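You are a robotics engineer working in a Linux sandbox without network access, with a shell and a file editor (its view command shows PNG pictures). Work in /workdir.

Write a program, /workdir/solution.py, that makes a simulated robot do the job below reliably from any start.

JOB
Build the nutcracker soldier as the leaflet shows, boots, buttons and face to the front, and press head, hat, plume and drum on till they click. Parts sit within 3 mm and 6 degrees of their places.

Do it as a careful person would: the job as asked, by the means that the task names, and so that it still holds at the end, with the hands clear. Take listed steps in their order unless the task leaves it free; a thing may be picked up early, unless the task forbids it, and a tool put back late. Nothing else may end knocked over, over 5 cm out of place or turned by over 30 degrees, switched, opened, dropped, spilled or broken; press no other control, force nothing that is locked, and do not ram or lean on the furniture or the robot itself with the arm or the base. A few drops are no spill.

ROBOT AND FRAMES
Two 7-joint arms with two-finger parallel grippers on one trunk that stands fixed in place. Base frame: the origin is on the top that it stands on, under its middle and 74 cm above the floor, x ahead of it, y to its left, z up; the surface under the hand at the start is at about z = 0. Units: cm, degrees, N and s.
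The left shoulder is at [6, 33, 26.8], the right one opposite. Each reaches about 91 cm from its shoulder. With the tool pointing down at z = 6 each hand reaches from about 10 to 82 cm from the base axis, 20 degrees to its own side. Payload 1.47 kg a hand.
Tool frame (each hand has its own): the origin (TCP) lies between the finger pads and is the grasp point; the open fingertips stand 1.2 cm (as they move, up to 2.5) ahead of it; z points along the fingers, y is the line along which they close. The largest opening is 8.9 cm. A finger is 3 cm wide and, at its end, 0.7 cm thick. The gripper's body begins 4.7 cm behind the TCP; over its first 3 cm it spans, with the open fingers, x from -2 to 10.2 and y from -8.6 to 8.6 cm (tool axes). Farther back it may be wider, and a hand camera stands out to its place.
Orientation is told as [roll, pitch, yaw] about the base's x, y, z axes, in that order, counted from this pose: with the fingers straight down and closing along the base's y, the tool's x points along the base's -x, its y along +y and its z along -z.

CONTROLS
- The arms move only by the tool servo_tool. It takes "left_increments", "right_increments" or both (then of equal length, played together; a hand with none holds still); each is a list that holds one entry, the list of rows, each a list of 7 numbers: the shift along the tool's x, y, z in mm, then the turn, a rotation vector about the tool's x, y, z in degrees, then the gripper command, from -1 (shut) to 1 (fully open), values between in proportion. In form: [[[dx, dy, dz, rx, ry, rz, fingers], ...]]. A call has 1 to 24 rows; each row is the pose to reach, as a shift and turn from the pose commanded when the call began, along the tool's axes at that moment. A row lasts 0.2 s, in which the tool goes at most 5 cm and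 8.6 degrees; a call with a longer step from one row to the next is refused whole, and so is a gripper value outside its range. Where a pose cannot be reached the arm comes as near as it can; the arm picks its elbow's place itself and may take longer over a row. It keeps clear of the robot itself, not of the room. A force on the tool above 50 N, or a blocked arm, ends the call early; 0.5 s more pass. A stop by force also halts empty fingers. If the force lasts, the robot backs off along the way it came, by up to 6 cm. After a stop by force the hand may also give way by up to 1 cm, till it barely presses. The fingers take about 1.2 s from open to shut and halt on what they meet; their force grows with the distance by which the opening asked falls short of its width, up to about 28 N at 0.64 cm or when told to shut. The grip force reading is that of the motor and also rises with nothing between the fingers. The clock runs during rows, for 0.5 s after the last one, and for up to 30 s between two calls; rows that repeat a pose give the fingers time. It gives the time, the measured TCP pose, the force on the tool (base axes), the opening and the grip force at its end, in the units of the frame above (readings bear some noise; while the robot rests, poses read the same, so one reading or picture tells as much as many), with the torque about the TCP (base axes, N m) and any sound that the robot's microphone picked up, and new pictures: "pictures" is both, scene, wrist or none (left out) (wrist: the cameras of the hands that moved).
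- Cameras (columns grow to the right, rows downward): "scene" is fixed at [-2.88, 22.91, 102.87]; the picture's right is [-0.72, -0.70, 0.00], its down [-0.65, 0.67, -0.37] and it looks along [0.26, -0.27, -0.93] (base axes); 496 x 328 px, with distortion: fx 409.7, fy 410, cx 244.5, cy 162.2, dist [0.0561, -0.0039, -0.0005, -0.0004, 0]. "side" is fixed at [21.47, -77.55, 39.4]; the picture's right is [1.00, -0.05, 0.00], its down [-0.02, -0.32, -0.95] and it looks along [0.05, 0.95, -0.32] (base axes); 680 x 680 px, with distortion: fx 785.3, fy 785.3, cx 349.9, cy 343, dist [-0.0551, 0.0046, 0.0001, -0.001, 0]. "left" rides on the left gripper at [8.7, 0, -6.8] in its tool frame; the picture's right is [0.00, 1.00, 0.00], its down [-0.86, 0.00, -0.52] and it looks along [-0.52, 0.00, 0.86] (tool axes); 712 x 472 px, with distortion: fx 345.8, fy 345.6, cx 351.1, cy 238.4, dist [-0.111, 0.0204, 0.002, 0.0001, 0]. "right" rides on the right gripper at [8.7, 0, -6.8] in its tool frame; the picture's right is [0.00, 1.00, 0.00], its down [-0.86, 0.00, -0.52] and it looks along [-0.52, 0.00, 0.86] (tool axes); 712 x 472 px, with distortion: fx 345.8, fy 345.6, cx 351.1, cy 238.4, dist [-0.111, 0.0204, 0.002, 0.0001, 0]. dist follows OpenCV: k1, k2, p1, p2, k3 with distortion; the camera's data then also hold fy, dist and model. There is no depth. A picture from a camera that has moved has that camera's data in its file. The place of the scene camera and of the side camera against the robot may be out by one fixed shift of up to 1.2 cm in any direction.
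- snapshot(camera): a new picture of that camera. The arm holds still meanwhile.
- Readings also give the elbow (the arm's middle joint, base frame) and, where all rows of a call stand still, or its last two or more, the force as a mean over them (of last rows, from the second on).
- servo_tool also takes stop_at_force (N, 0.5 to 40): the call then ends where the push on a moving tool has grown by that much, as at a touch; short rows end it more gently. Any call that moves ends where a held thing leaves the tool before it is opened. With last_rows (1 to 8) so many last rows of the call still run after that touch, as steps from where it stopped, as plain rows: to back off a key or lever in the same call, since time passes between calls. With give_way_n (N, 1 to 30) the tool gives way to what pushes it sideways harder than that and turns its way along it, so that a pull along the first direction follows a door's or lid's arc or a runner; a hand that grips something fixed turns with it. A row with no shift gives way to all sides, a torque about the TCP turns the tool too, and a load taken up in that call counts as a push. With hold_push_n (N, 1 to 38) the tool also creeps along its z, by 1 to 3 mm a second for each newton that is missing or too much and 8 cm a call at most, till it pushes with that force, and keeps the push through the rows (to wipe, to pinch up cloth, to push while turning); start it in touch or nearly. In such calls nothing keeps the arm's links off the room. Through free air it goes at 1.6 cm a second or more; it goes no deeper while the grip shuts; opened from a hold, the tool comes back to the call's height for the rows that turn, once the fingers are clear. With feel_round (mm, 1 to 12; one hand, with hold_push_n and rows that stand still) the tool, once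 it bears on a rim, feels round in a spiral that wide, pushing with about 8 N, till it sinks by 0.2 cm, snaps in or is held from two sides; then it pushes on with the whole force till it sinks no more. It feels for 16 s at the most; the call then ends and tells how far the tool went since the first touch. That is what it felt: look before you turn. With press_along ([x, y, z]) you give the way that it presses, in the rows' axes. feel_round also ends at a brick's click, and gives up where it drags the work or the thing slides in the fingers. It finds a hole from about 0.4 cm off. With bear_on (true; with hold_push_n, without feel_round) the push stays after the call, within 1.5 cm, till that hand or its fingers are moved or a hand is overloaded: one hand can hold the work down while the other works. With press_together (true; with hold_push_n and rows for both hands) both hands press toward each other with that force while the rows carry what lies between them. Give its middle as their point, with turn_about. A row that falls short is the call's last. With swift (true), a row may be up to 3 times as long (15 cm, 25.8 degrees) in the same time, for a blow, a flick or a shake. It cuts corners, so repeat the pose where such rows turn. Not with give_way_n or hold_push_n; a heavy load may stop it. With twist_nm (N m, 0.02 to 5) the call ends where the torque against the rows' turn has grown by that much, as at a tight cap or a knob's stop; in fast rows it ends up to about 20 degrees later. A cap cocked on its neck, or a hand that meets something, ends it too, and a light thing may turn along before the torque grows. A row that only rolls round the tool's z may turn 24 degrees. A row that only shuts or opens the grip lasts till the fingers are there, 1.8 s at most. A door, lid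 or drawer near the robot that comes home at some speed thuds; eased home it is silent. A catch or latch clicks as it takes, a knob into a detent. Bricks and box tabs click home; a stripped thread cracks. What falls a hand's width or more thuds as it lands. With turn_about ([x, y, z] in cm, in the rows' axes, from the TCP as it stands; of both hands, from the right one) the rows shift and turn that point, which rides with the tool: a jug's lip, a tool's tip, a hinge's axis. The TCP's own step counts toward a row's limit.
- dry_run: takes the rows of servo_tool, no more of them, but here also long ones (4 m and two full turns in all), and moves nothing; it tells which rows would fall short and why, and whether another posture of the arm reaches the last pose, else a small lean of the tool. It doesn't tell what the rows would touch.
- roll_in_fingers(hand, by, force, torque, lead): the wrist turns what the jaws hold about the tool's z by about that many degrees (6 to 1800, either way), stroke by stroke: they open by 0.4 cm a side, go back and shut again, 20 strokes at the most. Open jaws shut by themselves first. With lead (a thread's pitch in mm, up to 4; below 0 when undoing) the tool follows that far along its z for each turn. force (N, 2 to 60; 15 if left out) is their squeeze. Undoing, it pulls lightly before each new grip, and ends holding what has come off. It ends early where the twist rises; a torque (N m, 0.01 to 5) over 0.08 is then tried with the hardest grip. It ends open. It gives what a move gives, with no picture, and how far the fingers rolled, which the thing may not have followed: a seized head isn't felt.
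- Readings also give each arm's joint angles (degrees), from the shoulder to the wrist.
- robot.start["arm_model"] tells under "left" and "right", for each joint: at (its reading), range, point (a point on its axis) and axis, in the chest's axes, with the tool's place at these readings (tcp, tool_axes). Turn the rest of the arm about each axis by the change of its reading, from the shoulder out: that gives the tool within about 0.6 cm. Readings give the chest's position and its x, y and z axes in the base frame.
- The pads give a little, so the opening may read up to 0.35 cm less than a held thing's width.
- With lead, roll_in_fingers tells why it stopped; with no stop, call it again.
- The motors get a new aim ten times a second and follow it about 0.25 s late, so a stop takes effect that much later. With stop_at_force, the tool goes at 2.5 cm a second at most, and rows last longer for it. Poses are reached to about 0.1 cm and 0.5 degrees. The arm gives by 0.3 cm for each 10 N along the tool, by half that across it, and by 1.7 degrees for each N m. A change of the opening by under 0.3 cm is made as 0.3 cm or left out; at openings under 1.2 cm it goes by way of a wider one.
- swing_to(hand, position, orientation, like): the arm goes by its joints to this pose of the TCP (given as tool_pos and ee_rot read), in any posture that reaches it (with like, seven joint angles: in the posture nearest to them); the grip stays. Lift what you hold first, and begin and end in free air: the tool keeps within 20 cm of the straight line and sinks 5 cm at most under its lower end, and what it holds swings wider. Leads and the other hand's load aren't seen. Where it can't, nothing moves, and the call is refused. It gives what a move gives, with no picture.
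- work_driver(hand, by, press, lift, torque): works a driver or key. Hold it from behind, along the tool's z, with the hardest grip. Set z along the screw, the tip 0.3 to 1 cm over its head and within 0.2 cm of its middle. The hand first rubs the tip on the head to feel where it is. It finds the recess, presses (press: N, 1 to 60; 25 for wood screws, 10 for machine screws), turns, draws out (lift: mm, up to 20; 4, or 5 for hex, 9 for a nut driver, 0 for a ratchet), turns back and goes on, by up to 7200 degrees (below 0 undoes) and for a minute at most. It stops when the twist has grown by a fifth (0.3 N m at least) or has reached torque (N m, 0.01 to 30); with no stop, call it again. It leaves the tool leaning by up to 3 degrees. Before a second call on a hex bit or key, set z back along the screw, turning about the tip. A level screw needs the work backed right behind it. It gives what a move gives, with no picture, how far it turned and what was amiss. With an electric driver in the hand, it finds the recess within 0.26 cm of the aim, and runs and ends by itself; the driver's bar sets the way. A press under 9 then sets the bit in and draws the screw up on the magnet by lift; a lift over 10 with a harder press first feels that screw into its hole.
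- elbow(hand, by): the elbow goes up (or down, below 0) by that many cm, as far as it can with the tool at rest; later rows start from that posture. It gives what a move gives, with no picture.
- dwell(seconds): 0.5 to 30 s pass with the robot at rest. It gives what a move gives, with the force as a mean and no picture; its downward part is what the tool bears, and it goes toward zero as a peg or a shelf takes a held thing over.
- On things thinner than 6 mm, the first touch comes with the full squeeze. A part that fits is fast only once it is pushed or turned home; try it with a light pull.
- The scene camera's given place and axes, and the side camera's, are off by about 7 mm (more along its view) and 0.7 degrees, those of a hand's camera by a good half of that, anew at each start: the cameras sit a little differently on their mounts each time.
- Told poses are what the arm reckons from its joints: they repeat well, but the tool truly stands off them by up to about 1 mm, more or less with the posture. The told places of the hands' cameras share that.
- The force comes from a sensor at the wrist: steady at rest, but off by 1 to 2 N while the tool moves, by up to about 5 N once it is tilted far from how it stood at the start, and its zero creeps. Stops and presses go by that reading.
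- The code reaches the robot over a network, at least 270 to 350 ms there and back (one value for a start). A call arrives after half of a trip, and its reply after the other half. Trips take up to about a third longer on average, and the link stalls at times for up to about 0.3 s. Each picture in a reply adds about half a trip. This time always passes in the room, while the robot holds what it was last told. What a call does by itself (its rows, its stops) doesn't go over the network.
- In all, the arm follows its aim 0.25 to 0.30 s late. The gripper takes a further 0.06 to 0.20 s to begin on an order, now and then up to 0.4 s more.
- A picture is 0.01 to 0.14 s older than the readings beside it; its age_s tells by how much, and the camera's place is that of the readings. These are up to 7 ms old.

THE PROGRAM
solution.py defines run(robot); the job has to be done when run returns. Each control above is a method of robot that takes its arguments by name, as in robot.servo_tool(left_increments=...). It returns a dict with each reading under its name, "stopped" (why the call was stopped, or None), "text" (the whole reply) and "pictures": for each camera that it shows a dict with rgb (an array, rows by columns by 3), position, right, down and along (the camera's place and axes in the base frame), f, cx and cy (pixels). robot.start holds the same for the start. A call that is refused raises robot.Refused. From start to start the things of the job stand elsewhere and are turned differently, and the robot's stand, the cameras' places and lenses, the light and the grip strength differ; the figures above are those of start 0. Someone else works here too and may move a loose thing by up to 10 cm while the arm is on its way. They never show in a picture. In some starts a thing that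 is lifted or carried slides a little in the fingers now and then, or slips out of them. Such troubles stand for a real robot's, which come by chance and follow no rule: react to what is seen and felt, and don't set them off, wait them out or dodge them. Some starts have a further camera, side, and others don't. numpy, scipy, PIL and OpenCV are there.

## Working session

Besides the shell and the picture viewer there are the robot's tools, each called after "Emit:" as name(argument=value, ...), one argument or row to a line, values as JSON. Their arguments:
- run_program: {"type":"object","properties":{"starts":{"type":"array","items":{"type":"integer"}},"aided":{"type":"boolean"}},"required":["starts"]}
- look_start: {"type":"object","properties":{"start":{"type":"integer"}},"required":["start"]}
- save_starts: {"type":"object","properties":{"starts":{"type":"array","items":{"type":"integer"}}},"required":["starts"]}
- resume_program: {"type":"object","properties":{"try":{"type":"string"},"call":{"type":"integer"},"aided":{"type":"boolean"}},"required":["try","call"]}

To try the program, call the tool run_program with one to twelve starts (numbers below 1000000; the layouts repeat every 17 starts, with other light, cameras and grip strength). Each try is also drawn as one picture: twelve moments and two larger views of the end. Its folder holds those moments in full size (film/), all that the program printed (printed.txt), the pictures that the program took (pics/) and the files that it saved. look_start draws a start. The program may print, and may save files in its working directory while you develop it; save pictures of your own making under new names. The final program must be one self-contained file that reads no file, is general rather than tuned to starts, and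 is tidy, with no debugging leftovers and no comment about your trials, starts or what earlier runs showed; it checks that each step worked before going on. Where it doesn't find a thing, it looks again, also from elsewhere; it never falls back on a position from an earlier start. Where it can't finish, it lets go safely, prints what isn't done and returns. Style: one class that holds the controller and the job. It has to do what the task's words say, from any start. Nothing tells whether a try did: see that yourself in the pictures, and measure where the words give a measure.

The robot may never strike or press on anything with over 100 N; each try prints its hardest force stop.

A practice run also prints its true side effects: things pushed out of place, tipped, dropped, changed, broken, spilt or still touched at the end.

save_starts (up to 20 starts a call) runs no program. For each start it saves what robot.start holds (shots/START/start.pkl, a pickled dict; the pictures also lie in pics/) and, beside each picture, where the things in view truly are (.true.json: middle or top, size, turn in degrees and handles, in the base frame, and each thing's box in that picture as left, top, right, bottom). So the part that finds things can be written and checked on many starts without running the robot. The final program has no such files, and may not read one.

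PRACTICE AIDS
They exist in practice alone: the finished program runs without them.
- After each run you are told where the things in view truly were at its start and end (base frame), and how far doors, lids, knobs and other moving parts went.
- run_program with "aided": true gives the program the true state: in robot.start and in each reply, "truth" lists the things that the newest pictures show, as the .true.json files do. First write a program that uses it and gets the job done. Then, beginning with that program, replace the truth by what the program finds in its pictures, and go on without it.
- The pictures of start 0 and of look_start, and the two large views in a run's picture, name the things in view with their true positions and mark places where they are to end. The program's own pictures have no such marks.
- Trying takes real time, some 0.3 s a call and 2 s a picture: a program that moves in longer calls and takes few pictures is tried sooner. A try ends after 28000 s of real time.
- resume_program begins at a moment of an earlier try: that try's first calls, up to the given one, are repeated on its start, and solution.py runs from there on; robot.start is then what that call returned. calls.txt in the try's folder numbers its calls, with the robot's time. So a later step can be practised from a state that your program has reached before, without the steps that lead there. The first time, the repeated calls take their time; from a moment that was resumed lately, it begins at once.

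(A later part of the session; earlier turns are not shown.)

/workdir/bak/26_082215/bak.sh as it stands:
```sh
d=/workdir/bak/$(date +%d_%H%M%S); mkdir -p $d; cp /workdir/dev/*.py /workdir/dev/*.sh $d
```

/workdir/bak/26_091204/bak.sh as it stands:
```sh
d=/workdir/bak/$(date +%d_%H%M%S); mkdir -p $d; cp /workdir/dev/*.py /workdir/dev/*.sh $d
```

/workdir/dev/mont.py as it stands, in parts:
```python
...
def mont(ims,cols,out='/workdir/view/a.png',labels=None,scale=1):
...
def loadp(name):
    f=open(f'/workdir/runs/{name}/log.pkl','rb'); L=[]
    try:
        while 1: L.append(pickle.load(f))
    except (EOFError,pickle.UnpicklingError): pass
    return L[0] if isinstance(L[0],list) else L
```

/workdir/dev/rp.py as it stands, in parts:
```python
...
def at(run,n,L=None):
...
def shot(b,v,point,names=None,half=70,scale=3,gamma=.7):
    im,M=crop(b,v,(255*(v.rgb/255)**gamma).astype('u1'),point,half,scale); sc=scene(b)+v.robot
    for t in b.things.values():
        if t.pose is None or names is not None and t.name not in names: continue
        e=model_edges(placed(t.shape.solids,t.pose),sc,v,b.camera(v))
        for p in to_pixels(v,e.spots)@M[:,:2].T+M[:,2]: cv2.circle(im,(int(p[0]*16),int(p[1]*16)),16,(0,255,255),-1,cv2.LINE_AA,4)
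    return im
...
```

```bash
cd /workdir/dev; cat p0_head.py; cat rp.py tt.py res.py
```

```text
"""Builds the nutcracker soldier with two arms.

Lengths are in cm and angles in degrees. Poses are 4 x 4 matrices in the base frame. In a
part's own frame z runs up its axis from its lowest point and its front faces -y.
"""
from itertools import product
from types import SimpleNamespace as Record

import cv2
import numpy as np
from scipy import ndimage
from scipy.spatial import ConvexHull
from scipy.spatial.distance import cdist
from scipy.spatial.transform import Rotation

HANDS = ("left", "right")
OTHER = {"left": "right", "right": "left"}
X, Y, Z = np.eye(3)
TOOL_DOWN = np.diag([-1.0, 1.0, -1.0, 1.0])
FULL_OPENING = 8.9
TRAVEL_FLOOR = 30.0  # a hand and its load swing above this height
HAND_MARGIN = 0.7    # room wanted round the body of a hand
ARM_MARGIN = 1.5     # room wanted round the links of an arm
SELF_MARGIN = 1.6    # the robot keeps its hands about this far from its stand
MARGINAL = 20.0      # the cost of a path that is only good enough when a plan has no other
PARKED = np.array([80.0, -6.0, -135.0, 38.0, 0.0, 135.0, 0.0])  # joints: high up on the arm's own side
TABLE_MIDDLE, TABLE_HALF = np.array([27.0, 8.0]), np.array([33.0, 48.0])

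# Paints. ROOM is any dull colour, ANY is any colour at all, and the last two are patterns.
TABLE, GREEN, RED, BLUE, BLACK, WHITE, GOLD, WOOD, SKIN, HOLE, ROOM, ANY, BUSY, BRUSHES = range(14)

# A paint's colour as logarithms against the table's: lightness, red/green and blue/green.
# Then its spread in lightness, in depth of colour and in hue.
COLOURS = np.array([[-0.03, 0.002, -0.003, 0.20, 0.04, 0.025], [-0.38, -0.45, -0.30, 0.32, 0.17, 0.05],
                    [-0.60, 0.95, 0.04, 0.34, 0.25, 0.07], [-0.65, -0.21, 0.31, 0.27, 0.16, 0.06],
                    [-0.95, 0.00, 0.035, 0.34, 0.07, 0.05], [0.33, 0.012, -0.03, 0.27, 0.045, 0.03],
                    [-0.40, 0.22, -0.68, 0.38, 0.19, 0.06], [0.10, 0.13, -0.23, 0.32, 0.05, 0.035],
                    [0.00, 0.19, -0.20, 0.36, 0.07, 0.045], [-1.20, 0.00, -0.01, 0.30, 0.30, 0.30]])


# ---------------------------------------------------------------------------- geometry

def shift(x=0.0, y=0.0, z=0.0):
    pose = np.eye(4)
    pose[:3, 3] = x, y, z
    return pose


def turn(axis, degrees):
    pose = np.eye(4)
    pose[:3, :3] = cv2.Rodrigues(np.asarray(axis, float) * np.radians(degrees))[0]
    return pose


def frame(x_axis, y_axis, z_axis, origin):
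    pose = np.eye(4)
    pose[:3] = np.column_stack([x_axis, y_axis, z_axis, origin])
    return pose


def inverse(pose):
    return np.linalg.inv(pose)


def unit(v):
    v = np.asarray(v, float)
    return v / np.maximum(np.linalg.norm(v, axis=-1, keepdims=True), 1e-9)


def transform(pose, points):
    """Points (..., n, 3) taken through poses (..., 4, 4)."""
    points = np.asarray(points, float)
    if points.ndim == 1:
        return pose[..., :3, :3] @ points + pose[..., :3, 3]
    return points @ np.swapaxes(pose[..., :3, :3], -1, -2) + pose[..., None, :3, 3]


def rotation_vector(pose):
    """The turn of poses (..., 4, 4) as rotation vectors in degrees."""
    flat = Rotation.from_matrix(pose[..., :3, :3].reshape(-1, 3, 3)).as_rotvec(degrees=True)
    return flat.reshape(pose.shape[:-2] + (3,))


def gap(a, b):
    """Distance and angle between poses."""
    step = inverse(a) @ b
    return (np.linalg.norm(step[..., :3, 3], axis=-1),
            np.linalg.norm(rotation_vector(step), axis=-1))


def angle_between(u, v):
    return np.degrees(np.arccos(np.clip(np.sum(unit(u) * unit(v), -1), -1, 1)))


def wrap(degrees):
    return (degrees + 180.0) % 360.0 - 180.0


def densify(path, length, angle):
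    """Waypoints (..., k, 4, 4) with poses put in between, at most so far apart."""
    path = np.asarray(path)
    poses = [path[..., 0, :, :]]
    for k in range(path.shape[-3] - 1):
        a, b = path[..., k, :, :], path[..., k + 1, :, :]
        step = inverse(a) @ b
        spin = rotation_vector(step)
        count = int(np.ceil(max(np.linalg.norm(step[..., :3, 3], axis=-1).max() / length,
                                np.linalg.norm(spin, axis=-1).max() / angle, 1e-3)))
        for share in np.arange(1, count + 1) / count:
            part = np.broadcast_to(np.eye(4), step.shape).copy()
            part[..., :3, 3] = share * step[..., :3, 3]
            part[..., :3, :3] = Rotation.from_rotvec(
                share * spin.reshape(-1, 3), degrees=True).as_matrix().reshape(part[..., :3, :3].shape)
            poses.append(a @ part)
    return np.stack(poses, axis=-3)


# ----------------------------------------------------------------------- convex solids

def solid(points, paint):
    """The convex hull of the points, with its planes, edges and triangles."""
    points = np.asarray(points, float)
    hull = ConvexHull(points)
    planes = hull.equations
    face, corner = np.nonzero(hull.neighbors > np.arange(len(planes))[:, None])
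    sides = np.stack([planes[face], planes[hull.neighbors[face, corner]]], 1)
    ends = hull.simplices[face[:, None], (corner[:, None] + [1, 2]) % 3]
    bend = angle_between(sides[:, 0, :3], sides[:, 1, :3])
    centre = (points.min(0) + points.max(0)) / 2
    return Record(pose=np.eye(4), paint=paint, points=points, centre=centre,
                  reach=np.linalg.norm(points - centre, axis=1).max(),
                  planes=np.unique(planes.round(5), axis=0).astype(np.float32),
                  ends=points[ends[bend > 0.5]], sides=sides[bend > 0.5], sharp=bend[bend > 0.5] > 55,
                  triangles=points[hull.simplices], normals=planes[:, :3])


def lathe(profile, paint=ROOM, at=np.eye(4), arc=None, sides=28):
    """A profile of (radius, z) turned about the z axis; an arc is counted from the front."""
    if arc is None:
        angles = np.arange(sides) * 2 * np.pi / sides
    else:
        angles = np.radians(np.linspace(*arc, 3 + int((arc[1] - arc[0]) / 12)))
    swell = 2 / (1 + np.cos((angles[1] - angles[0]) / 2))
    return solid(transform(at, [(swell * radius * np.sin(angle), -swell * radius * np.cos(angle), z)
                                for radius, z in profile for angle in angles]), paint)


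def rod(z0, z1, radius, paint=ROOM, at=np.eye(4), arc=None, sides=28):
    return lathe([(radius, z0), (radius, z1)], paint, at, arc, sides)


def block(xs, ys, zs, paint=ROOM, at=np.eye(4), rounding=0.0):
    spans = np.array([xs, ys, zs], float)
    signs = np.array(list(product((-1, 1), repeat=3)))
    corners = spans.mean(1) + signs * ((spans[:, 1] - spans[:, 0]) / 2 - rounding)
    outward = unit(list(product((0, 1), repeat=3))[1:]) * 1.04 if rounding else np.zeros((1, 3))
    return solid(transform(at, (corners[:, None] + rounding * signs[:, None] * outward).reshape(-1, 3)), paint)


def placed(solids, pose):
    return [Record(**{**vars(one), "pose": pose @ one.pose}) for one in solids]


def in_chunks(function, items, size):
    """A function of many items, worked out a few at a time to save memory."""
    return np.concatenate([function(items[first:first + size]) for first in range(0, max(len(items), 1), size)])


def distance_to(solids, points, horizon=12.0):
    """Signed distance from points (..., 3) to the nearest solid, cut off at the horizon."""
    centres = np.reshape([transform(one.pose, one.centre) for one in solids], (-1, 3))
    reaches = np.array([one.reach for one in solids])

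    def measure(flat):
        nearest = np.full(len(flat), horizon)
        outside = np.maximum(flat.min(0, initial=1e9) - centres, centres - flat.max(0, initial=-1e9)).max(1)
        close = np.flatnonzero(outside < reaches + horizon)
        for k, away in zip(close, cdist(centres[close], flat) - reaches[close, None]):
            one, near = solids[k], np.flatnonzero(away < nearest)
            local = (flat[near] - one.pose[:3, 3]) @ one.pose[:3, :3]
            signed = (one.planes[:, :3] @ local.T + one.planes[:, 3:]).max(0)
            nearest[near] = np.minimum(nearest[near], np.maximum(signed, away[near]))
        return nearest

    return in_chunks(measure, points.reshape(-1, 3), 20000).reshape(points.shape[:-1])


def cast(solids, camera, spots):
    """Depth, paint and surface normal (camera axes) of what is seen at the spots (n, 2)."""
    rays = np.column_stack([spots, np.ones(len(spots))]).astype(np.float32)
    lengths = np.linalg.norm(rays, axis=1)
    rise = rays @ camera[2, :3]
    depth = -camera[2, 3] / np.minimum(rise, -1e-3)
    on_table = np.abs(transform(camera, rays * depth[:, None])[:, :2] - TABLE_MIDDLE) < TABLE_HALF
    paint = np.where(on_table.all(1), TABLE, ROOM)
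    normal = np.tile(camera[2, :3], (len(rays), 1))
    into_camera = inverse(camera)
    for one in solids:
        pose = into_camera @ one.pose
        centre = transform(pose, one.centre)
        near = np.flatnonzero(np.maximum(rays @ centre / lengths, 0) ** 2 > centre @ centre - one.reach ** 2)
        if not len(near):
            continue
        facing = (one.planes[:, :3] @ pose[:3, :3].T).astype(np.float32)
        offset = one.planes[:, 3] - facing @ pose[:3, 3].astype(np.float32)
        nearness = (facing / -np.where(np.abs(offset) < 1e-5, 1e-5, offset)[:, None]) @ rays[near].T
        front = offset > 0
        if not front.any() or front.all():
            continue
        enter = nearness[front].min(0)
        hit = (enter > nearness[~front].max(0)) & (enter * depth[near] > 1)
        depth[near[hit]], paint[near[hit]] = 1 / enter[hit], one.paint
        normal[near[hit]] = facing[front][nearness[front][:, hit].argmin(0)]
    return depth, paint, normal


def outline(one, eye, spacing):
    """Points along a solid's sharp edges and its silhouette from the eye, with their directions."""
    facing = one.sides @ np.append(transform(inverse(one.pose), eye), 1) > 0
    ends = one.ends[(facing[:, 0] != facing[:, 1]) | (facing.all(1) & one.sharp)]
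    lengths = np.linalg.norm(ends[:, 1] - ends[:, 0], axis=1)
    stations = np.arange(spacing / 2, lengths.sum(), spacing)
    edge = np.searchsorted(np.cumsum(lengths), stations)
    along = unit(ends[edge, 1] - ends[edge, 0])
    points = ends[edge, 1] - (np.cumsum(lengths)[edge] - stations)[:, None] * along
    return transform(one.pose, points), along @ one.pose[:3, :3].T


# ------------------------------------------------------------------- the robot's shape

CAMERA_MOUNT = shift(8.7, 0, -6.8) @ turn(Y, -31.1) @ turn(Z, 90)

# The camera post between the arms, and the feet of the arms.
STAND = [rod(0, 8.6, 5.4, sides=16), block((-12.6, 7.9), (-2.8, 2.8), (8.4, 11.2)),
         rod(0, 90, 2.1, at=shift(-0.3, 0, 10.5) @ turn(Y, -15.0), sides=12)]
STAND += [one for y in (33, -33) for one in placed(
    [rod(0, 1.2, 6.5, sides=16), rod(0, 24, 5.0, sides=16), block((-10, 0), (-3, 3), (0, 6))], shift(6, y))]
LINK = block((-5, 5), (-5, 5), (-5, 5), rounding=3.5)


def fingertip(opening):
    """How far the fingertips stand ahead of the TCP: the fingers ride on swinging links."""
    return np.sqrt(5.47 ** 2 - (opening / 2 - 0.95) ** 2) - 3.0


def hand_balls(opening):
    """Balls (x, y, z, radius) in the tool frame that cover a hand and the room it needs."""
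    tip, half = fingertip(opening), opening / 2
    knuckle = np.array([half + 1.1, tip - 4.1])
    corner = np.array([np.interp(opening, [0, 4.5, 8.9], [4.4, 6.3, 7.7]),
                       np.interp(opening, [0, 4.5, 8.9], [-4.1, -4.8, -6.5])])
    finger = [(x, half + 0.33, tip - back, 0.36)
              for x in (-1.25, -0.42, 0.42, 1.25) for back in (0.33, 1.0, 1.8, 2.6, 3.4)]
    finger += [(x, half + 0.8, tip - back, 0.65) for x in (-0.35, 0.35) for back in (1.5, 2.3, 3.1)]
    finger += [(x, knuckle[0] - 0.2, knuckle[1] - back, 0.85) for x in (-0.8, 0.8) for back in (0, 1.3)]
    finger += [(0, *(knuckle + share * (corner - knuckle)), 1.2) for share in (0.33, 0.66, 1.0)]
    body = [(x, y, -5.9, 1.3) for x in (-1.0, 0.4, 1.8) for y in (0.7, 2.2, 3.7)]
    body += [(0.3, 2.5, -8.0, 3.0), (0.2, 1.6, -11.0, 3.7), (0, 0.8, -14.0, 4.1),
             (0, 0.9, -17.0, 4.3), (-4.3, 0.7, -9.2, 1.9), (-4.3, 0.7, -10.8, 1.9),
             (9.5, 0, -8.0, 2.3), (7.2, 0, -9.9, 1.0), (5.3, 0, -11.0, 1.0)]
    side = np.vstack([finger, np.array(body) + [0, 0, 0, HAND_MARGIN]])
    return np.vstack([side, (side * [1, -1, 1, 1])[side[:, 1] > 0]])


def hand_solids(opening):
    """What a hand hides from a camera, in the tool frame."""
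    tip, half = fingertip(opening), opening / 2
    solids = [block((-2.3, 3.1), (-5.2, 5.2), (-22, -4.5)), block((3, 11.4), (-2, 2), (-12, -9.5))]
    for side in (-1, 1):
        solids.append(block((-1.7, 1.7), sorted(side * np.array([half - 0.15, half + 0.9])), (tip - 4, tip + 0.2)))
        solids.append(block((-1.1, 1.1), sorted(side * np.array([half, half + 1.5])), (tip - 4, tip - 0.7)))
        solids.append(block((-1.7, 1.7), sorted(side * np.array([half, half + 3.6])), (-6, tip - 3.1)))
    return solids


"""replay helpers: builder with beliefs as logged after call n"""
from dev import *
from tv import compare,overlay,scene,kind_of,centre,OFF
from mont import mont,loadp
def at(run,n,L=None):
    L=L or loadp(run); b=Builder(Record(start=pickle.load(open(f'/workdir/runs/{run}/start.pkl','rb'))))
    r=[r for t,r in L[1:] if r['n']==n][0]; last=[r for t,r in L[1:] if r['n']<=n and 'left_tool_pos' in r][-1]
    b.state={**last,'pictures':r.get('pictures',{})}; b.mount=dict(r['mount'])
    cps=sorted(int(f.split('cp')[-1][:-4]) for f in glob.glob(f'/workdir/runs/{run}/cp*.pkl')); cp=[c for c in cps if c<n]
    if cp:
        for k,t in pickle.load(open(f'/workdir/runs/{run}/cp{cp[-1]}.pkl','rb'))[0].items():
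            if t['seat'] is not None: b.things[k].seat=ALLSEATS[t['seat']]
    for k,(p,h) in r['belief'].items():
        t=b.things[k]; t.pose=p; t.hand=h
        if h: t.grip=inverse(b.tool(h))@p
    V=[b.view_from(h,p) for h,p in b.state['pictures'].items()]
    return b,(V[0] if V else None),r
def crop(b,v,im,point,half=70,scale=3):
    s=transform(inverse(b.camera(v)),point); c=to_pixels(v,s[:2]/s[2]); M=np.array([[scale,0,scale*(half-c[0])],[0,scale,scale*(half-c[1])]])
    return cv2.warpAffine(im,M,(2*half*scale,)*2,flags=cv2.INTER_CUBIC),M
def shot(b,v,point,names=None,half=70,scale=3,gamma=.7):
    im,M=crop(b,v,(255*(v.rgb/255)**gamma).astype('u1'),point,half,scale); sc=scene(b)+v.robot
    for t in b.things.values():
        if t.pose is None or names is not None and t.name not in names: continue
        e=model_edges(placed(t.shape.solids,t.pose),sc,v,b.camera(v))
        for p in to_pixels(v,e.spots)@M[:,:2].T+M[:,2]: cv2.circle(im,(int(p[0]*16),int(p[1]*16)),16,(0,255,255),-1,cv2.LINE_AA,4)
    return im
if __name__=='__main__':
    run,name=sys.argv[1],sys.argv[2].replace('_',' '); L=loadp(run); ims=[]; lab=[]
    half=int(os.environ.get('H',75))
    for n in sys.argv[3:]:
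        b,v,r=at(run,int(n),L); t=b.things[name]; c=transform(t.pose,(0,0,float(os.environ.get('Z',t.shape.height/2))))
        ims.append(shot(b,v,c,None if not os.environ.get('RAW') else [],half,max(1,round(230/half)))); q=compare(t,r['truth']) if 'truth' in r else None
        lab.append(n+(' d%s y%.0f t%.0f'%(np.round(q[0],2),q[1],q[2]) if q else ''))
    mont(ims,min(4,len(ims)),labels=lab)
from rp import *
run=sys.argv[1]; L=loadp(run); names=sys.argv[2].replace('_',' ').split(','); a,z=int(sys.argv[3]),int(sys.argv[4])
for _,r in L[1:]:
    if a<=r['n']<=z and r.get('pictures') and 'truth' in r:
        o=str(r['n'])
        for k in names:
            if r['belief'][k][0] is None: continue
            t=Record(name=k,pose=r['belief'][k][0],shape=SHAPES[k.split()[-1]]); q=compare(t,r['truth'])
            if q: o+=' | %s%s d%s y%.0f (t%.0f)'%(k[-5:],'*' if r['belief'][k][1] else '',np.round(q[0],2),q[1],q[3]['tilt'])
        print(o)
"""final truth of a run, judged in the plinth's frame"""
from rp import *
def judge(run):
    L=loadp(run); T={}
    for t,r in L[1:]:
        seen={}
        for q in r.get('truth') or []: seen.setdefault(kind_of(q['name']),[]).append(q)
        for k,v in seen.items():
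            if k and len(v)>=(2 if k in('leg','arm') else 1): T[k]=v
    P=T['plinth'][0]; F=shift(*P['centre'][:2])@turn(Z,P['yaw']); G={'plinth':F}; out=[]
    for k,seats in STEPS.items():
        for s in seats:
            G[k]=g=G[s.base]@s.offset; c=transform(g,[*OFF.get(k,(0,0)),SHAPES[k].height/2])
            q=min(T[k],key=lambda q:np.linalg.norm(c-q['centre'])); d=F[:3,:3].T@(q['centre']-c)
            y=0 if SHAPES[k].turns_freely else wrap(q['yaw']-np.degrees(np.arctan2(g[1,0],g[0,0])))
            if np.linalg.norm(d)>.17 or abs(y)>1.5 or q['tilt']>1: out.append('%s%s y%.0f t%.0f'%(k,np.round(d,1),y,q['tilt']))
    N=open(f'/workdir/runs/{run}/notes.txt').read()
    ev={w:N.count(w) for w in ('SLID','DROPPED','recover','put failed','take failed','gone','REFUSED','thud','snap') if N.count(w)}
    print(run,'n%d t%.0f'%(L[-1][1]['n'],[r['clock'] for _,r in L[1:] if 'clock' in r][-1]),ev,'; '.join(out))
if __name__=='__main__':
    for a in sys.argv[1:]:
        for f in sorted(glob.glob(f'/workdir/runs/{a}*')): judge(os.path.basename(f))
```

```bash
cd /workdir/dev; sh bak.sh; cat q21.py q22.py; cat e10.py; cat au.py; ls /tmp/spin0*.pkl; df -h /workdir | tail -1
```

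```text
from au import *
out=[]
for run,n,b,t,V,T,m in (x for p in sys.argv[1:] for x in audits(p,['leg','head'])):
    Q=[q for q in T if kind_of(q['name'])==t.kind]
    if not Q: continue
    q=min(Q,key=lambda q:np.linalg.norm(np.array(q['centre'])-transform(t.pose,(0,-.5,4.8))))
    b.backdrop(V); b.fit([b.at_rest(b.things['plinth'])],V,(8,4,2)); g=b.goal(t.seat); true=wrap(q['yaw']-np.degrees(np.arctan2(g[1,0],g[0,0])))
    t.pose=g; b.fit([b.at_rest(t)],V,(8,4,2)); p=t.pose@turn(Z,-b.deviation(t)[2])
    b.backdrop(V,skip=[t.name])
    for v in V: b.cover(v,t,t.shape.body)
    A=np.arange(-180,180,3.); me,ar=b.likeness(t.shape.marks,p@spins(Z,A),V); me=ndimage.gaussian_filter1d(me,.7,mode='wrap'); C=[]
    for a in list(range(-72,73,9))+[true]:
        t.pose=p@turn(Z,a); r=b.at_rest(t); b.fit([r],V,(5,3,2)); s=b.deviation(t)[2]; E=[]
        for v in V:
            for mk,so in enumerate((t.shape.body,t.shape.solids[len(t.shape.body):])):
                e=model_edges(placed(so,t.pose),scene(b)+v.robot,v,b.camera(v))
                if len(e.spots)<1: continue
                match_edges(v,e,2); E.append(np.column_stack([np.abs(((e.found-e.spots)*e.across).sum(1))*v.focal[0],e.weight,np.full(len(e.spots),mk)]))
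        C.append(dict(a=a,s=s,score=r.score,E=np.vstack(E),col=np.interp(s,A,me)))
    out.append(dict(run=run,n=n,tag=m[2],kind=t.kind,true=true,C=C,me=me,ar=ar))
pickle.dump(out,open('/tmp/spin%s.pkl'%sys.argv[1],'wb'))
import pickle,numpy as np
D=pickle.load(open('/tmp/spin019.pkl','rb'))+pickle.load(open('/tmp/spin014.pkl','rb'))
D=[d for d in D if abs(d['true'])<60]
def ev(name,f,kind):
    err=[];marg=[]
    for d in D:
        if d['kind']!=kind: continue
        s=np.array([f(c,d) for c in d['C']]); e=np.array([c['s']-d['true'] for c in d['C']]); err.append(e[s.argmax()])
    err=np.abs(err); print('%-28s %s n%d  >3: %d >5: %d >12: %d rms(ok) %.2f'%(name,kind,len(err),(err>3).sum(),(err>5).sum(),(err>12).sum(),np.sqrt(np.mean(err[err<5]**2))))
hit=lambda E:(E[:,0]<1.2)&(E[:,1]>.2)
soft=lambda E,w=1.0,p=1:E[:,1]**p*np.exp(-(E[:,0]/w)**2)
for kind in('leg','head'):
    ev('score',lambda c,d:c['score'],kind)
    ev('hit',lambda c,d:(1.5*hit(c['E'])-.5).sum(),kind)
    for k in (.2,.35,.5):
        for w,p in((1,1),(1.5,1),(1.5,2)):
            ev('soft k%.2f w%.1f p%d'%(k,w,p),lambda c,d:(soft(c['E'],w,p)-k).sum(),kind)
    for l in(.02,.05,.1,.2,.5):
        ev('score+%.2f col'%l,lambda c,d:c['score']+l*c['col'],kind)
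        ev('soft+%.2f col'%l,lambda c,d:1.5*(soft(c['E'],1.5,1)-.33).sum()+l*c['col'],kind)
print([ (int(d['me'].max()),int(np.median(d['me']))) for d in D[:20]])
from dev import *
import dev
class E(Dev):
    def lean(s):
        r=s.call('snapshot',camera='side' if 'side' in s.first['pictures'] else s.h); T={q['name']:q for q in r['truth']}; q=T.get('gilt staff')
        if q is None: r=s.call('snapshot',camera=s.h); q={q['name']:q for q in r['truth']}['gilt staff']
        return (np.array(q['centre'])-s.mid)*[1,1,0],q['tilt']
    def let_go(s,thing,pose):
        hand=s.h=thing.hand; thing.hand=None; s.mid=transform(pose,(0,0,7.8)); s.mid+=s.lean()[0]
        home=pose@inverse(thing.grip); foot=pose[:3,3]+0.4*Z; modes='plain lift1 lift4 push1 push2 guide wide'.split()
        s.move(hand,[moved_by(home,0.3*Z)],pace=.15); rest=s.force(hand)
        for k in range(70):
            m=modes[k%7]
            if m in('plain','guide','wide'): s.move(hand,[moved_by(home,-0.1*Z)],pace=.15,stop_at_force=4)
            if m=='lift1': s.move(hand,[moved_by(home,0.1*Z)],pace=.15)
            if m=='lift4': s.move(hand,[moved_by(home,0.4*Z)],pace=.15)
            if m[:4]=='push':
                s.move(hand,[home],pace=.15); s.servo(hand,np.array([s.aim[hand]]*8),pictures='none',hold_push_n=float(np.clip(int(m[4])+rest[2],1,9)),press_along=(-home[2,:3]).tolist())
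            f=s.force(hand)-rest; z=s.tool(hand)[2,3]-home[2,3]
            if m=='guide': s.set_fingers(hand,0.85)
            s.set_fingers(hand,3.1 if m=='wide' else 1.7); s.call('dwell',seconds=1.0); d,t=s.lean()
            y=home[:3,1]; x=np.cross(y,Z); s.note('TRIAL',m,np.array([f@x,f@y,f[2]]),'z %.2f'%z,np.array([d@x,d@y]),'t',t)
            lx=0 if t<2 else np.clip(d@x/np.linalg.norm(d)*min(t,3.2),-3.2,3.2)
            R=shift(*foot)@turn(np.cross(Z,x),lx)@shift(*-foot); s.move(hand,[R@home],pace=.3); s.set_fingers(hand,0.0)
            s.move(hand,[moved_by(home,0.3*Z)],pace=.15); rest=s.force(hand)
        raise SystemError
    def build(s):
        t=s.things['staff']
        while not t.seat: s.work_on(t,s.free_seats(t)); s.recover()
def run(robot): dev.run(robot,E)
"""collect audit situations: (builder state, views, truth) -> pickles"""
from rp import *
import re
def audits(pattern,kinds):
    for f in sorted(glob.glob(f'/workdir/runs/{pattern}*')):
        run=os.path.basename(f); L=None; done=set()
        for l in open(f+'/notes.txt'):
            m=re.match(r'(\d+) \d+ (.*) audit (.*?) (\d\.\d\d) \[(.*)\] t (\S+) s (\S+)',l)
            if not m or m[3].split()[-1] not in kinds: continue
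            L=L or loadp(run); n=int(m[1]); ns=[r['n'] for _,r in L[1:] if r['n']<=n and r.get('pictures')][-2:]
            if n-ns[0]>8: continue
            v0=at(run,ns[0],L)[1]; b,v1,r=at(run,ns[1],L); t=b.things[m[3]]
            if t.seat is None:
                t.seat=min(STEPS[t.kind],key=lambda s:np.linalg.norm(b.goal(s)[:3,3]-t.pose[:3,3]))
            yield run,n,b,t,[v0,v1],r['truth'],m
/tmp/spin014.pkl
/tmp/spin019.pkl
/dev/vda        252G  9.7G   72G  12% /
```

```bash
cd /workdir/runs; grep -n "" 019_start8/notes.txt | sed -n '/DROPPED/,+32p' | cut -c1-170; echo; grep -n "" 019_start7/notes.txt | sed -n '/DROPPED/,+8p' | cut -c1-170; cat ../dev/tv.py | head -40; cat ../dev/mont.py
```

```text
63:166 574 coat DROPPED coat
64:166 574 coat STOP stopped in row 20 (left hand): the held thing left the tool; the comma
65:166 574 coat HEARD thud
66:166 574 coat put failed
67:166 574 coat recover ['coat']
68:169 588 coat still lost []
69:182 626 coat plan left plinth 3.4 [  0.73   0.47   4.52 149.45  43.9  -61.9 ]
70:184 635 coat inspect 0.01 0.5 []
71:188 644 coat grip [0.02 0.03 0.06 0.15 0.51 0.  ]
72:188 644 coat firm 0.65 156 [-0.    0.    0.    0.01  0.08  0.18]
73:190 653 coat firm 0.61 137 [-0.02  0.01  0.    0.18  0.2  -0.05]
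74:190 653 coat line True [-0.07 -0.02  4.09  0.31  0.   -0.28] [-0.02  0.01  0.    0.18  0.2  -0.05]
75:191 656 coat firm 0.62 142 [-0.01 -0.    0.    0.09  0.16 -0.08]
76:191 656 coat line True [-0.02  0.04  1.71  0.25  0.01 -0.25] [-0.01 -0.    0.    0.09  0.16 -0.08]
77:192 658 coat STOP touch
78:192 658 coat in [-1.07 -0.   -1.11  0.33  0.03  0.02] 1.54
79:193 660 coat firm 0.58 118 [-0.01  0.01  0.    0.15  0.16  0.01]
80:193 660 coat line True [ 0.01  0.01  1.75 -0.07 -0.34  0.31] [-0.01  0.01  0.    0.15  0.16  0.01]
81:194 662 coat firm 0.59 128 [-0.01  0.01  0.    0.1   0.09  0.05]
82:194 662 coat line True [ 0.08 -0.04  1.73 -0.22  0.25  0.39] [-0.01  0.01  0.    0.1   0.09  0.05]
83:195 664 coat STOP touch
84:195 664 coat in [-1.08  0.05 -1.13 -0.31 -0.43 -0.24] 1.57
85:196 666 coat firm 0.63 146 [-0.01 -0.    0.    0.06  0.11 -0.02]
86:196 666 coat line True [ 0.01  0.01  1.72  0.03 -0.47 -0.44] [-0.01 -0.    0.    0.06  0.11 -0.02]
87:197 668 coat firm 0.64 153 [-0.01 -0.    0.    0.05  0.13  0.14]
88:197 668 coat line True [ 0.21 -0.01  1.68  0.32 -0.01  0.23] [-0.01 -0.    0.    0.05  0.13  0.14]
89:198 670 coat STOP touch
90:198 670 coat in [-1.14  0.04 -1.13  0.03  0.18 -0.35] 1.60
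91:199 671 coat firm 0.62 142 [-0.02 -0.    0.    0.04  0.08 -0.19]
92:199 671 coat line True [ 0.24  0.03  1.67 -0.41 -0.14 -0.53] [-0.02 -0.    0.    0.04  0.08 -0.19]
93:200 673 coat firm 0.59 129 [-0.02  0.    0.    0.09  0.1  -0.09]
94:200 673 coat line True [-0.35  0.    1.62 -0.11  0.28 -0.08] [-0.02  0.    0.    0.09  0.1  -0.09]
95:201 675 coat firm 0.60 132 [-0.02 -0.    0.    0.08  0.12  0.11]

78:129 435 other leg DROPPED other leg
79:129 435 other leg STOP stopped in row 12 (right hand): the held thing left the tool; the comm
80:129 435 other leg HEARD thud
81:129 435 other leg put failed
82:129 435 other leg recover ['other leg']
83:147 501 other leg still lost ['other leg']
84:152 521 other leg plan None
85:152 521 other leg recover ['other leg']
86:172 592 other leg still lost ['other leg']
from core import *
import pickle,sys,time,glob,warnings; warnings.simplefilter('ignore')
from mont import mont,loadp
OFF=dict(leg=(0,-.5),arm=(-.81,0),head=(0,-.24))
NAMES={'leaflet':'leaflet','plinth':'plinth','leg':'leg','coat':'coat','arm':'arm','head':'head','plume':'plume','soldier hat':'hat','staff':'staff','drum':'drum','rack':'rack','tin':'tin','glass':'glass'}
def kind_of(n): return next((k for w,k in NAMES.items() if w in n and 'twine' not in n),None)
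def centre(t):
    k=t.name.split()[-1]; return transform(t.pose,[*OFF.get(k,(0,0)),t.shape.height/2])
def compare(t,T):
    k=t.name.split()[-1]; c=centre(t); C=[q for q in T if kind_of(q['name'])==k]
    if not C: return None
    q=min(C,key=lambda q:np.linalg.norm(c[:2]-q['centre'][:2])); d=c-q['centre']
    if k in('leaflet','glass','tin'): d[2]=0
    dy=0 if t.shape.turns_freely else wrap(np.degrees(np.arctan2(t.pose[1,0],t.pose[0,0]))-q['yaw'])
    return d,dy,angle_between(t.pose[:3,2],Z)-q['tilt'],q
def scene(b): return [one for t in b.opaque() for one in placed(t.shape.solids,t.pose)]
def overlay(b,v,names=None):
    im=v.rgb.copy(); sc=scene(b)+v.robot
    for t in b.things.values():
        if t.pose is None or names and t.name not in names: continue
        e=model_edges(placed(t.shape.solids,t.pose),sc,v,b.camera(v))
        for p in to_pixels(v,e.spots): cv2.circle(im,(int(p[0]*16),int(p[1]*16)),12,(0,255,255),-1,cv2.LINE_AA,4)
    return im
def load(name,tags=('survey',)):
    L=loadp(name); b=Builder(Record(start=L[0][1])); V=[]
    for t,r in L:
        if t in tags:
            for h,p in r.get('pictures',{}).items(): b.state=r; V.append(b.view_from(h,p))
    return b,V
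if __name__=='__main__':
  for s in sys.argv[1:]:
    n=f'006_start{s}'; b,V=load(n); M,T=pickle.load(open(f'/workdir/runs/{n}/mount.pkl','rb')); t0=time.time()
    T=[t for t in T if 'glass' not in t['name']]; T+=[dict(name='glass',centre=np.add(t['centre'],[3.3,99.1,0]),yaw=0,tilt=0) for t in T if 'wood sta' in t['name']]
    b.find_all(V); out=[]; q={t.name:0 for t in b.things.values() if t.lost}
    for t in b.things.values():
        c=compare(t,T)
        if c is None: out.append('%s?%s'%(t.name,np.round(t.pose[:2,3]))); continue
        d,dy,dt,_=c; lim={'glass':4,'tin':2,'leaflet':.5}.get(t.name,.2)
        if np.linalg.norm(d)>lim or abs(dy)>5 or abs(dt)>4 or q.get(t.name,1)<.6: out.append('%s d=%s yaw %.0f tilt %.0f q %.2f m %.2f'%(t.name,np.round(d,1),dy,dt,q.get(t.name,1),getattr(t,'match',9)))
    pickle.dump({k:t.pose for k,t in b.things.items()},open(f'/workdir/dev/lay{s}.pkl','wb'))
import cv2,numpy as np,pickle,sys
def mont(ims,cols,out='/workdir/view/a.png',labels=None,scale=1):
    H=max(i.shape[0] for i in ims); W=max(i.shape[1] for i in ims); rows=-(-len(ims)//cols)
    M=np.zeros((rows*H,cols*W,3),np.uint8)
    for k,i in enumerate(ims):
        i=np.ascontiguousarray(i).copy()
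        if labels: cv2.putText(i,str(labels[k]),(4,16),0,.55,(255,255,0),1,cv2.LINE_AA)
        M[k//cols*H:k//cols*H+i.shape[0],k%cols*W:k%cols*W+i.shape[1]]=i
    if scale!=1: M=cv2.resize(M,None,fx=scale,fy=scale,interpolation=cv2.INTER_AREA if scale<1 else cv2.INTER_CUBIC)
    cv2.imwrite(out,M[...,::-1])
def load(run):
    import glob
    return pickle.load(open(glob.glob(f'/workdir/runs/{run:03d}_*/log.pkl')[0],'rb'))
def pics(log): return [(t,c,p) for t,r in log for c,p in r.get('pictures',{}).items()]
def proj(p,X):
    X=np.asarray(X,float)-p['position']; z=X@p['along']; x=X@p['right']/z; y=X@p['down']/z
    k1,k2,p1,p2,k3=p['dist']; r=x*x+y*y; d=1+r*(k1+r*(k2+r*k3))
    return np.stack([p['f']*(x*d+2*p1*x*y+p2*(r+2*x*x))+p['cx'],p['fy']*(y*d+p1*(r+2*y*y)+2*p2*x*y)+p['cy']],-1)
def rect(p,o,u,v,ur,vr,s=30,grid=1,gamma=.6):
    U,V=np.meshgrid(np.arange(ur[0],ur[1],1/s),np.arange(vr[0],vr[1],1/s))
    X=np.array(o)+U[...,None]*np.array(u)+V[...,None]*np.array(v)
    m=proj(p,X).astype('f4'); im=cv2.remap(p['rgb'],m[...,0],m[...,1],cv2.INTER_CUBIC)
    im=(255*(im/255.)**gamma).astype('u1'); ov=im.copy()
    if grid:
      for a in range(int(np.ceil(ur[0]/grid))*grid,int(ur[1])+1,grid):
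        x=int(round((a-ur[0])*s)); cv2.line(ov,(x,0),(x,9999),(0,255,0) if a else (255,0,0),1); cv2.putText(im,str(a),(x+1,30),0,.4,(255,0,0)); cv2.putText(ov,str(a),(x+1,30),0,.4,(255,0,0))
      for a in range(int(np.ceil(vr[0]/grid))*grid,int(vr[1])+1,grid):
        x=int(round((a-vr[0])*s)); cv2.line(ov,(0,x),(9999,x),(0,255,0) if a else (255,0,0),1); cv2.putText(im,str(a),(1,x-1),0,.4,(255,0,0)); cv2.putText(ov,str(a),(1,x-1),0,.4,(255,0,0))
    return cv2.addWeighted(im,.7,ov,.3,0)
def loadp(name):
    f=open(f'/workdir/runs/{name}/log.pkl','rb'); L=[]
    try:
        while 1: L.append(pickle.load(f))
    except (EOFError,pickle.UnpicklingError): pass
    return L[0] if isinstance(L[0],list) else L
```

```bash
cd /workdir/dev; export OMP_NUM_THREADS=1 OPENBLAS_NUM_THREADS=1; cat > q23.py <<'E'
from rp import *
run='019_start8'; L=loadp(run)
ns=[r['n'] for _,r in L[1:] if 166<=r['n']<=184 and r.get('pictures')]; print(ns)
ims=[]
for n in ns[:8]:
    b,v,r=at(run,n,L); q=[q for q in r['truth'] if 'coat' in q['name']]
    if not q: continue
    q=q[0]; ims.append(shot(b,v,np.array(q['centre']),['coat'] if n>169 else [],80,2)); print(n,q['centre'],q['yaw'],q['tilt'])
mont(ims,4)
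E
python q23.py
```

```text
[167, 168, 169, 173, 177, 178, 182, 184]
167 [10.4, -11.9, 2.6] 109.0 90
168 [10.4, -11.9, 2.6] 109.0 90
169 [10.4, -11.9, 2.6] 109.0 90
173 [10.4, -11.9, 2.6] 109.0 90
177 [10.4, -11.9, 2.6] 109.0 90
178 [10.4, -11.9, 2.6] 109.0 90
182 [10.4, -11.9, 2.6] 109.0 90
184 [10.4, -11.9, 2.6] 109.0 90
```

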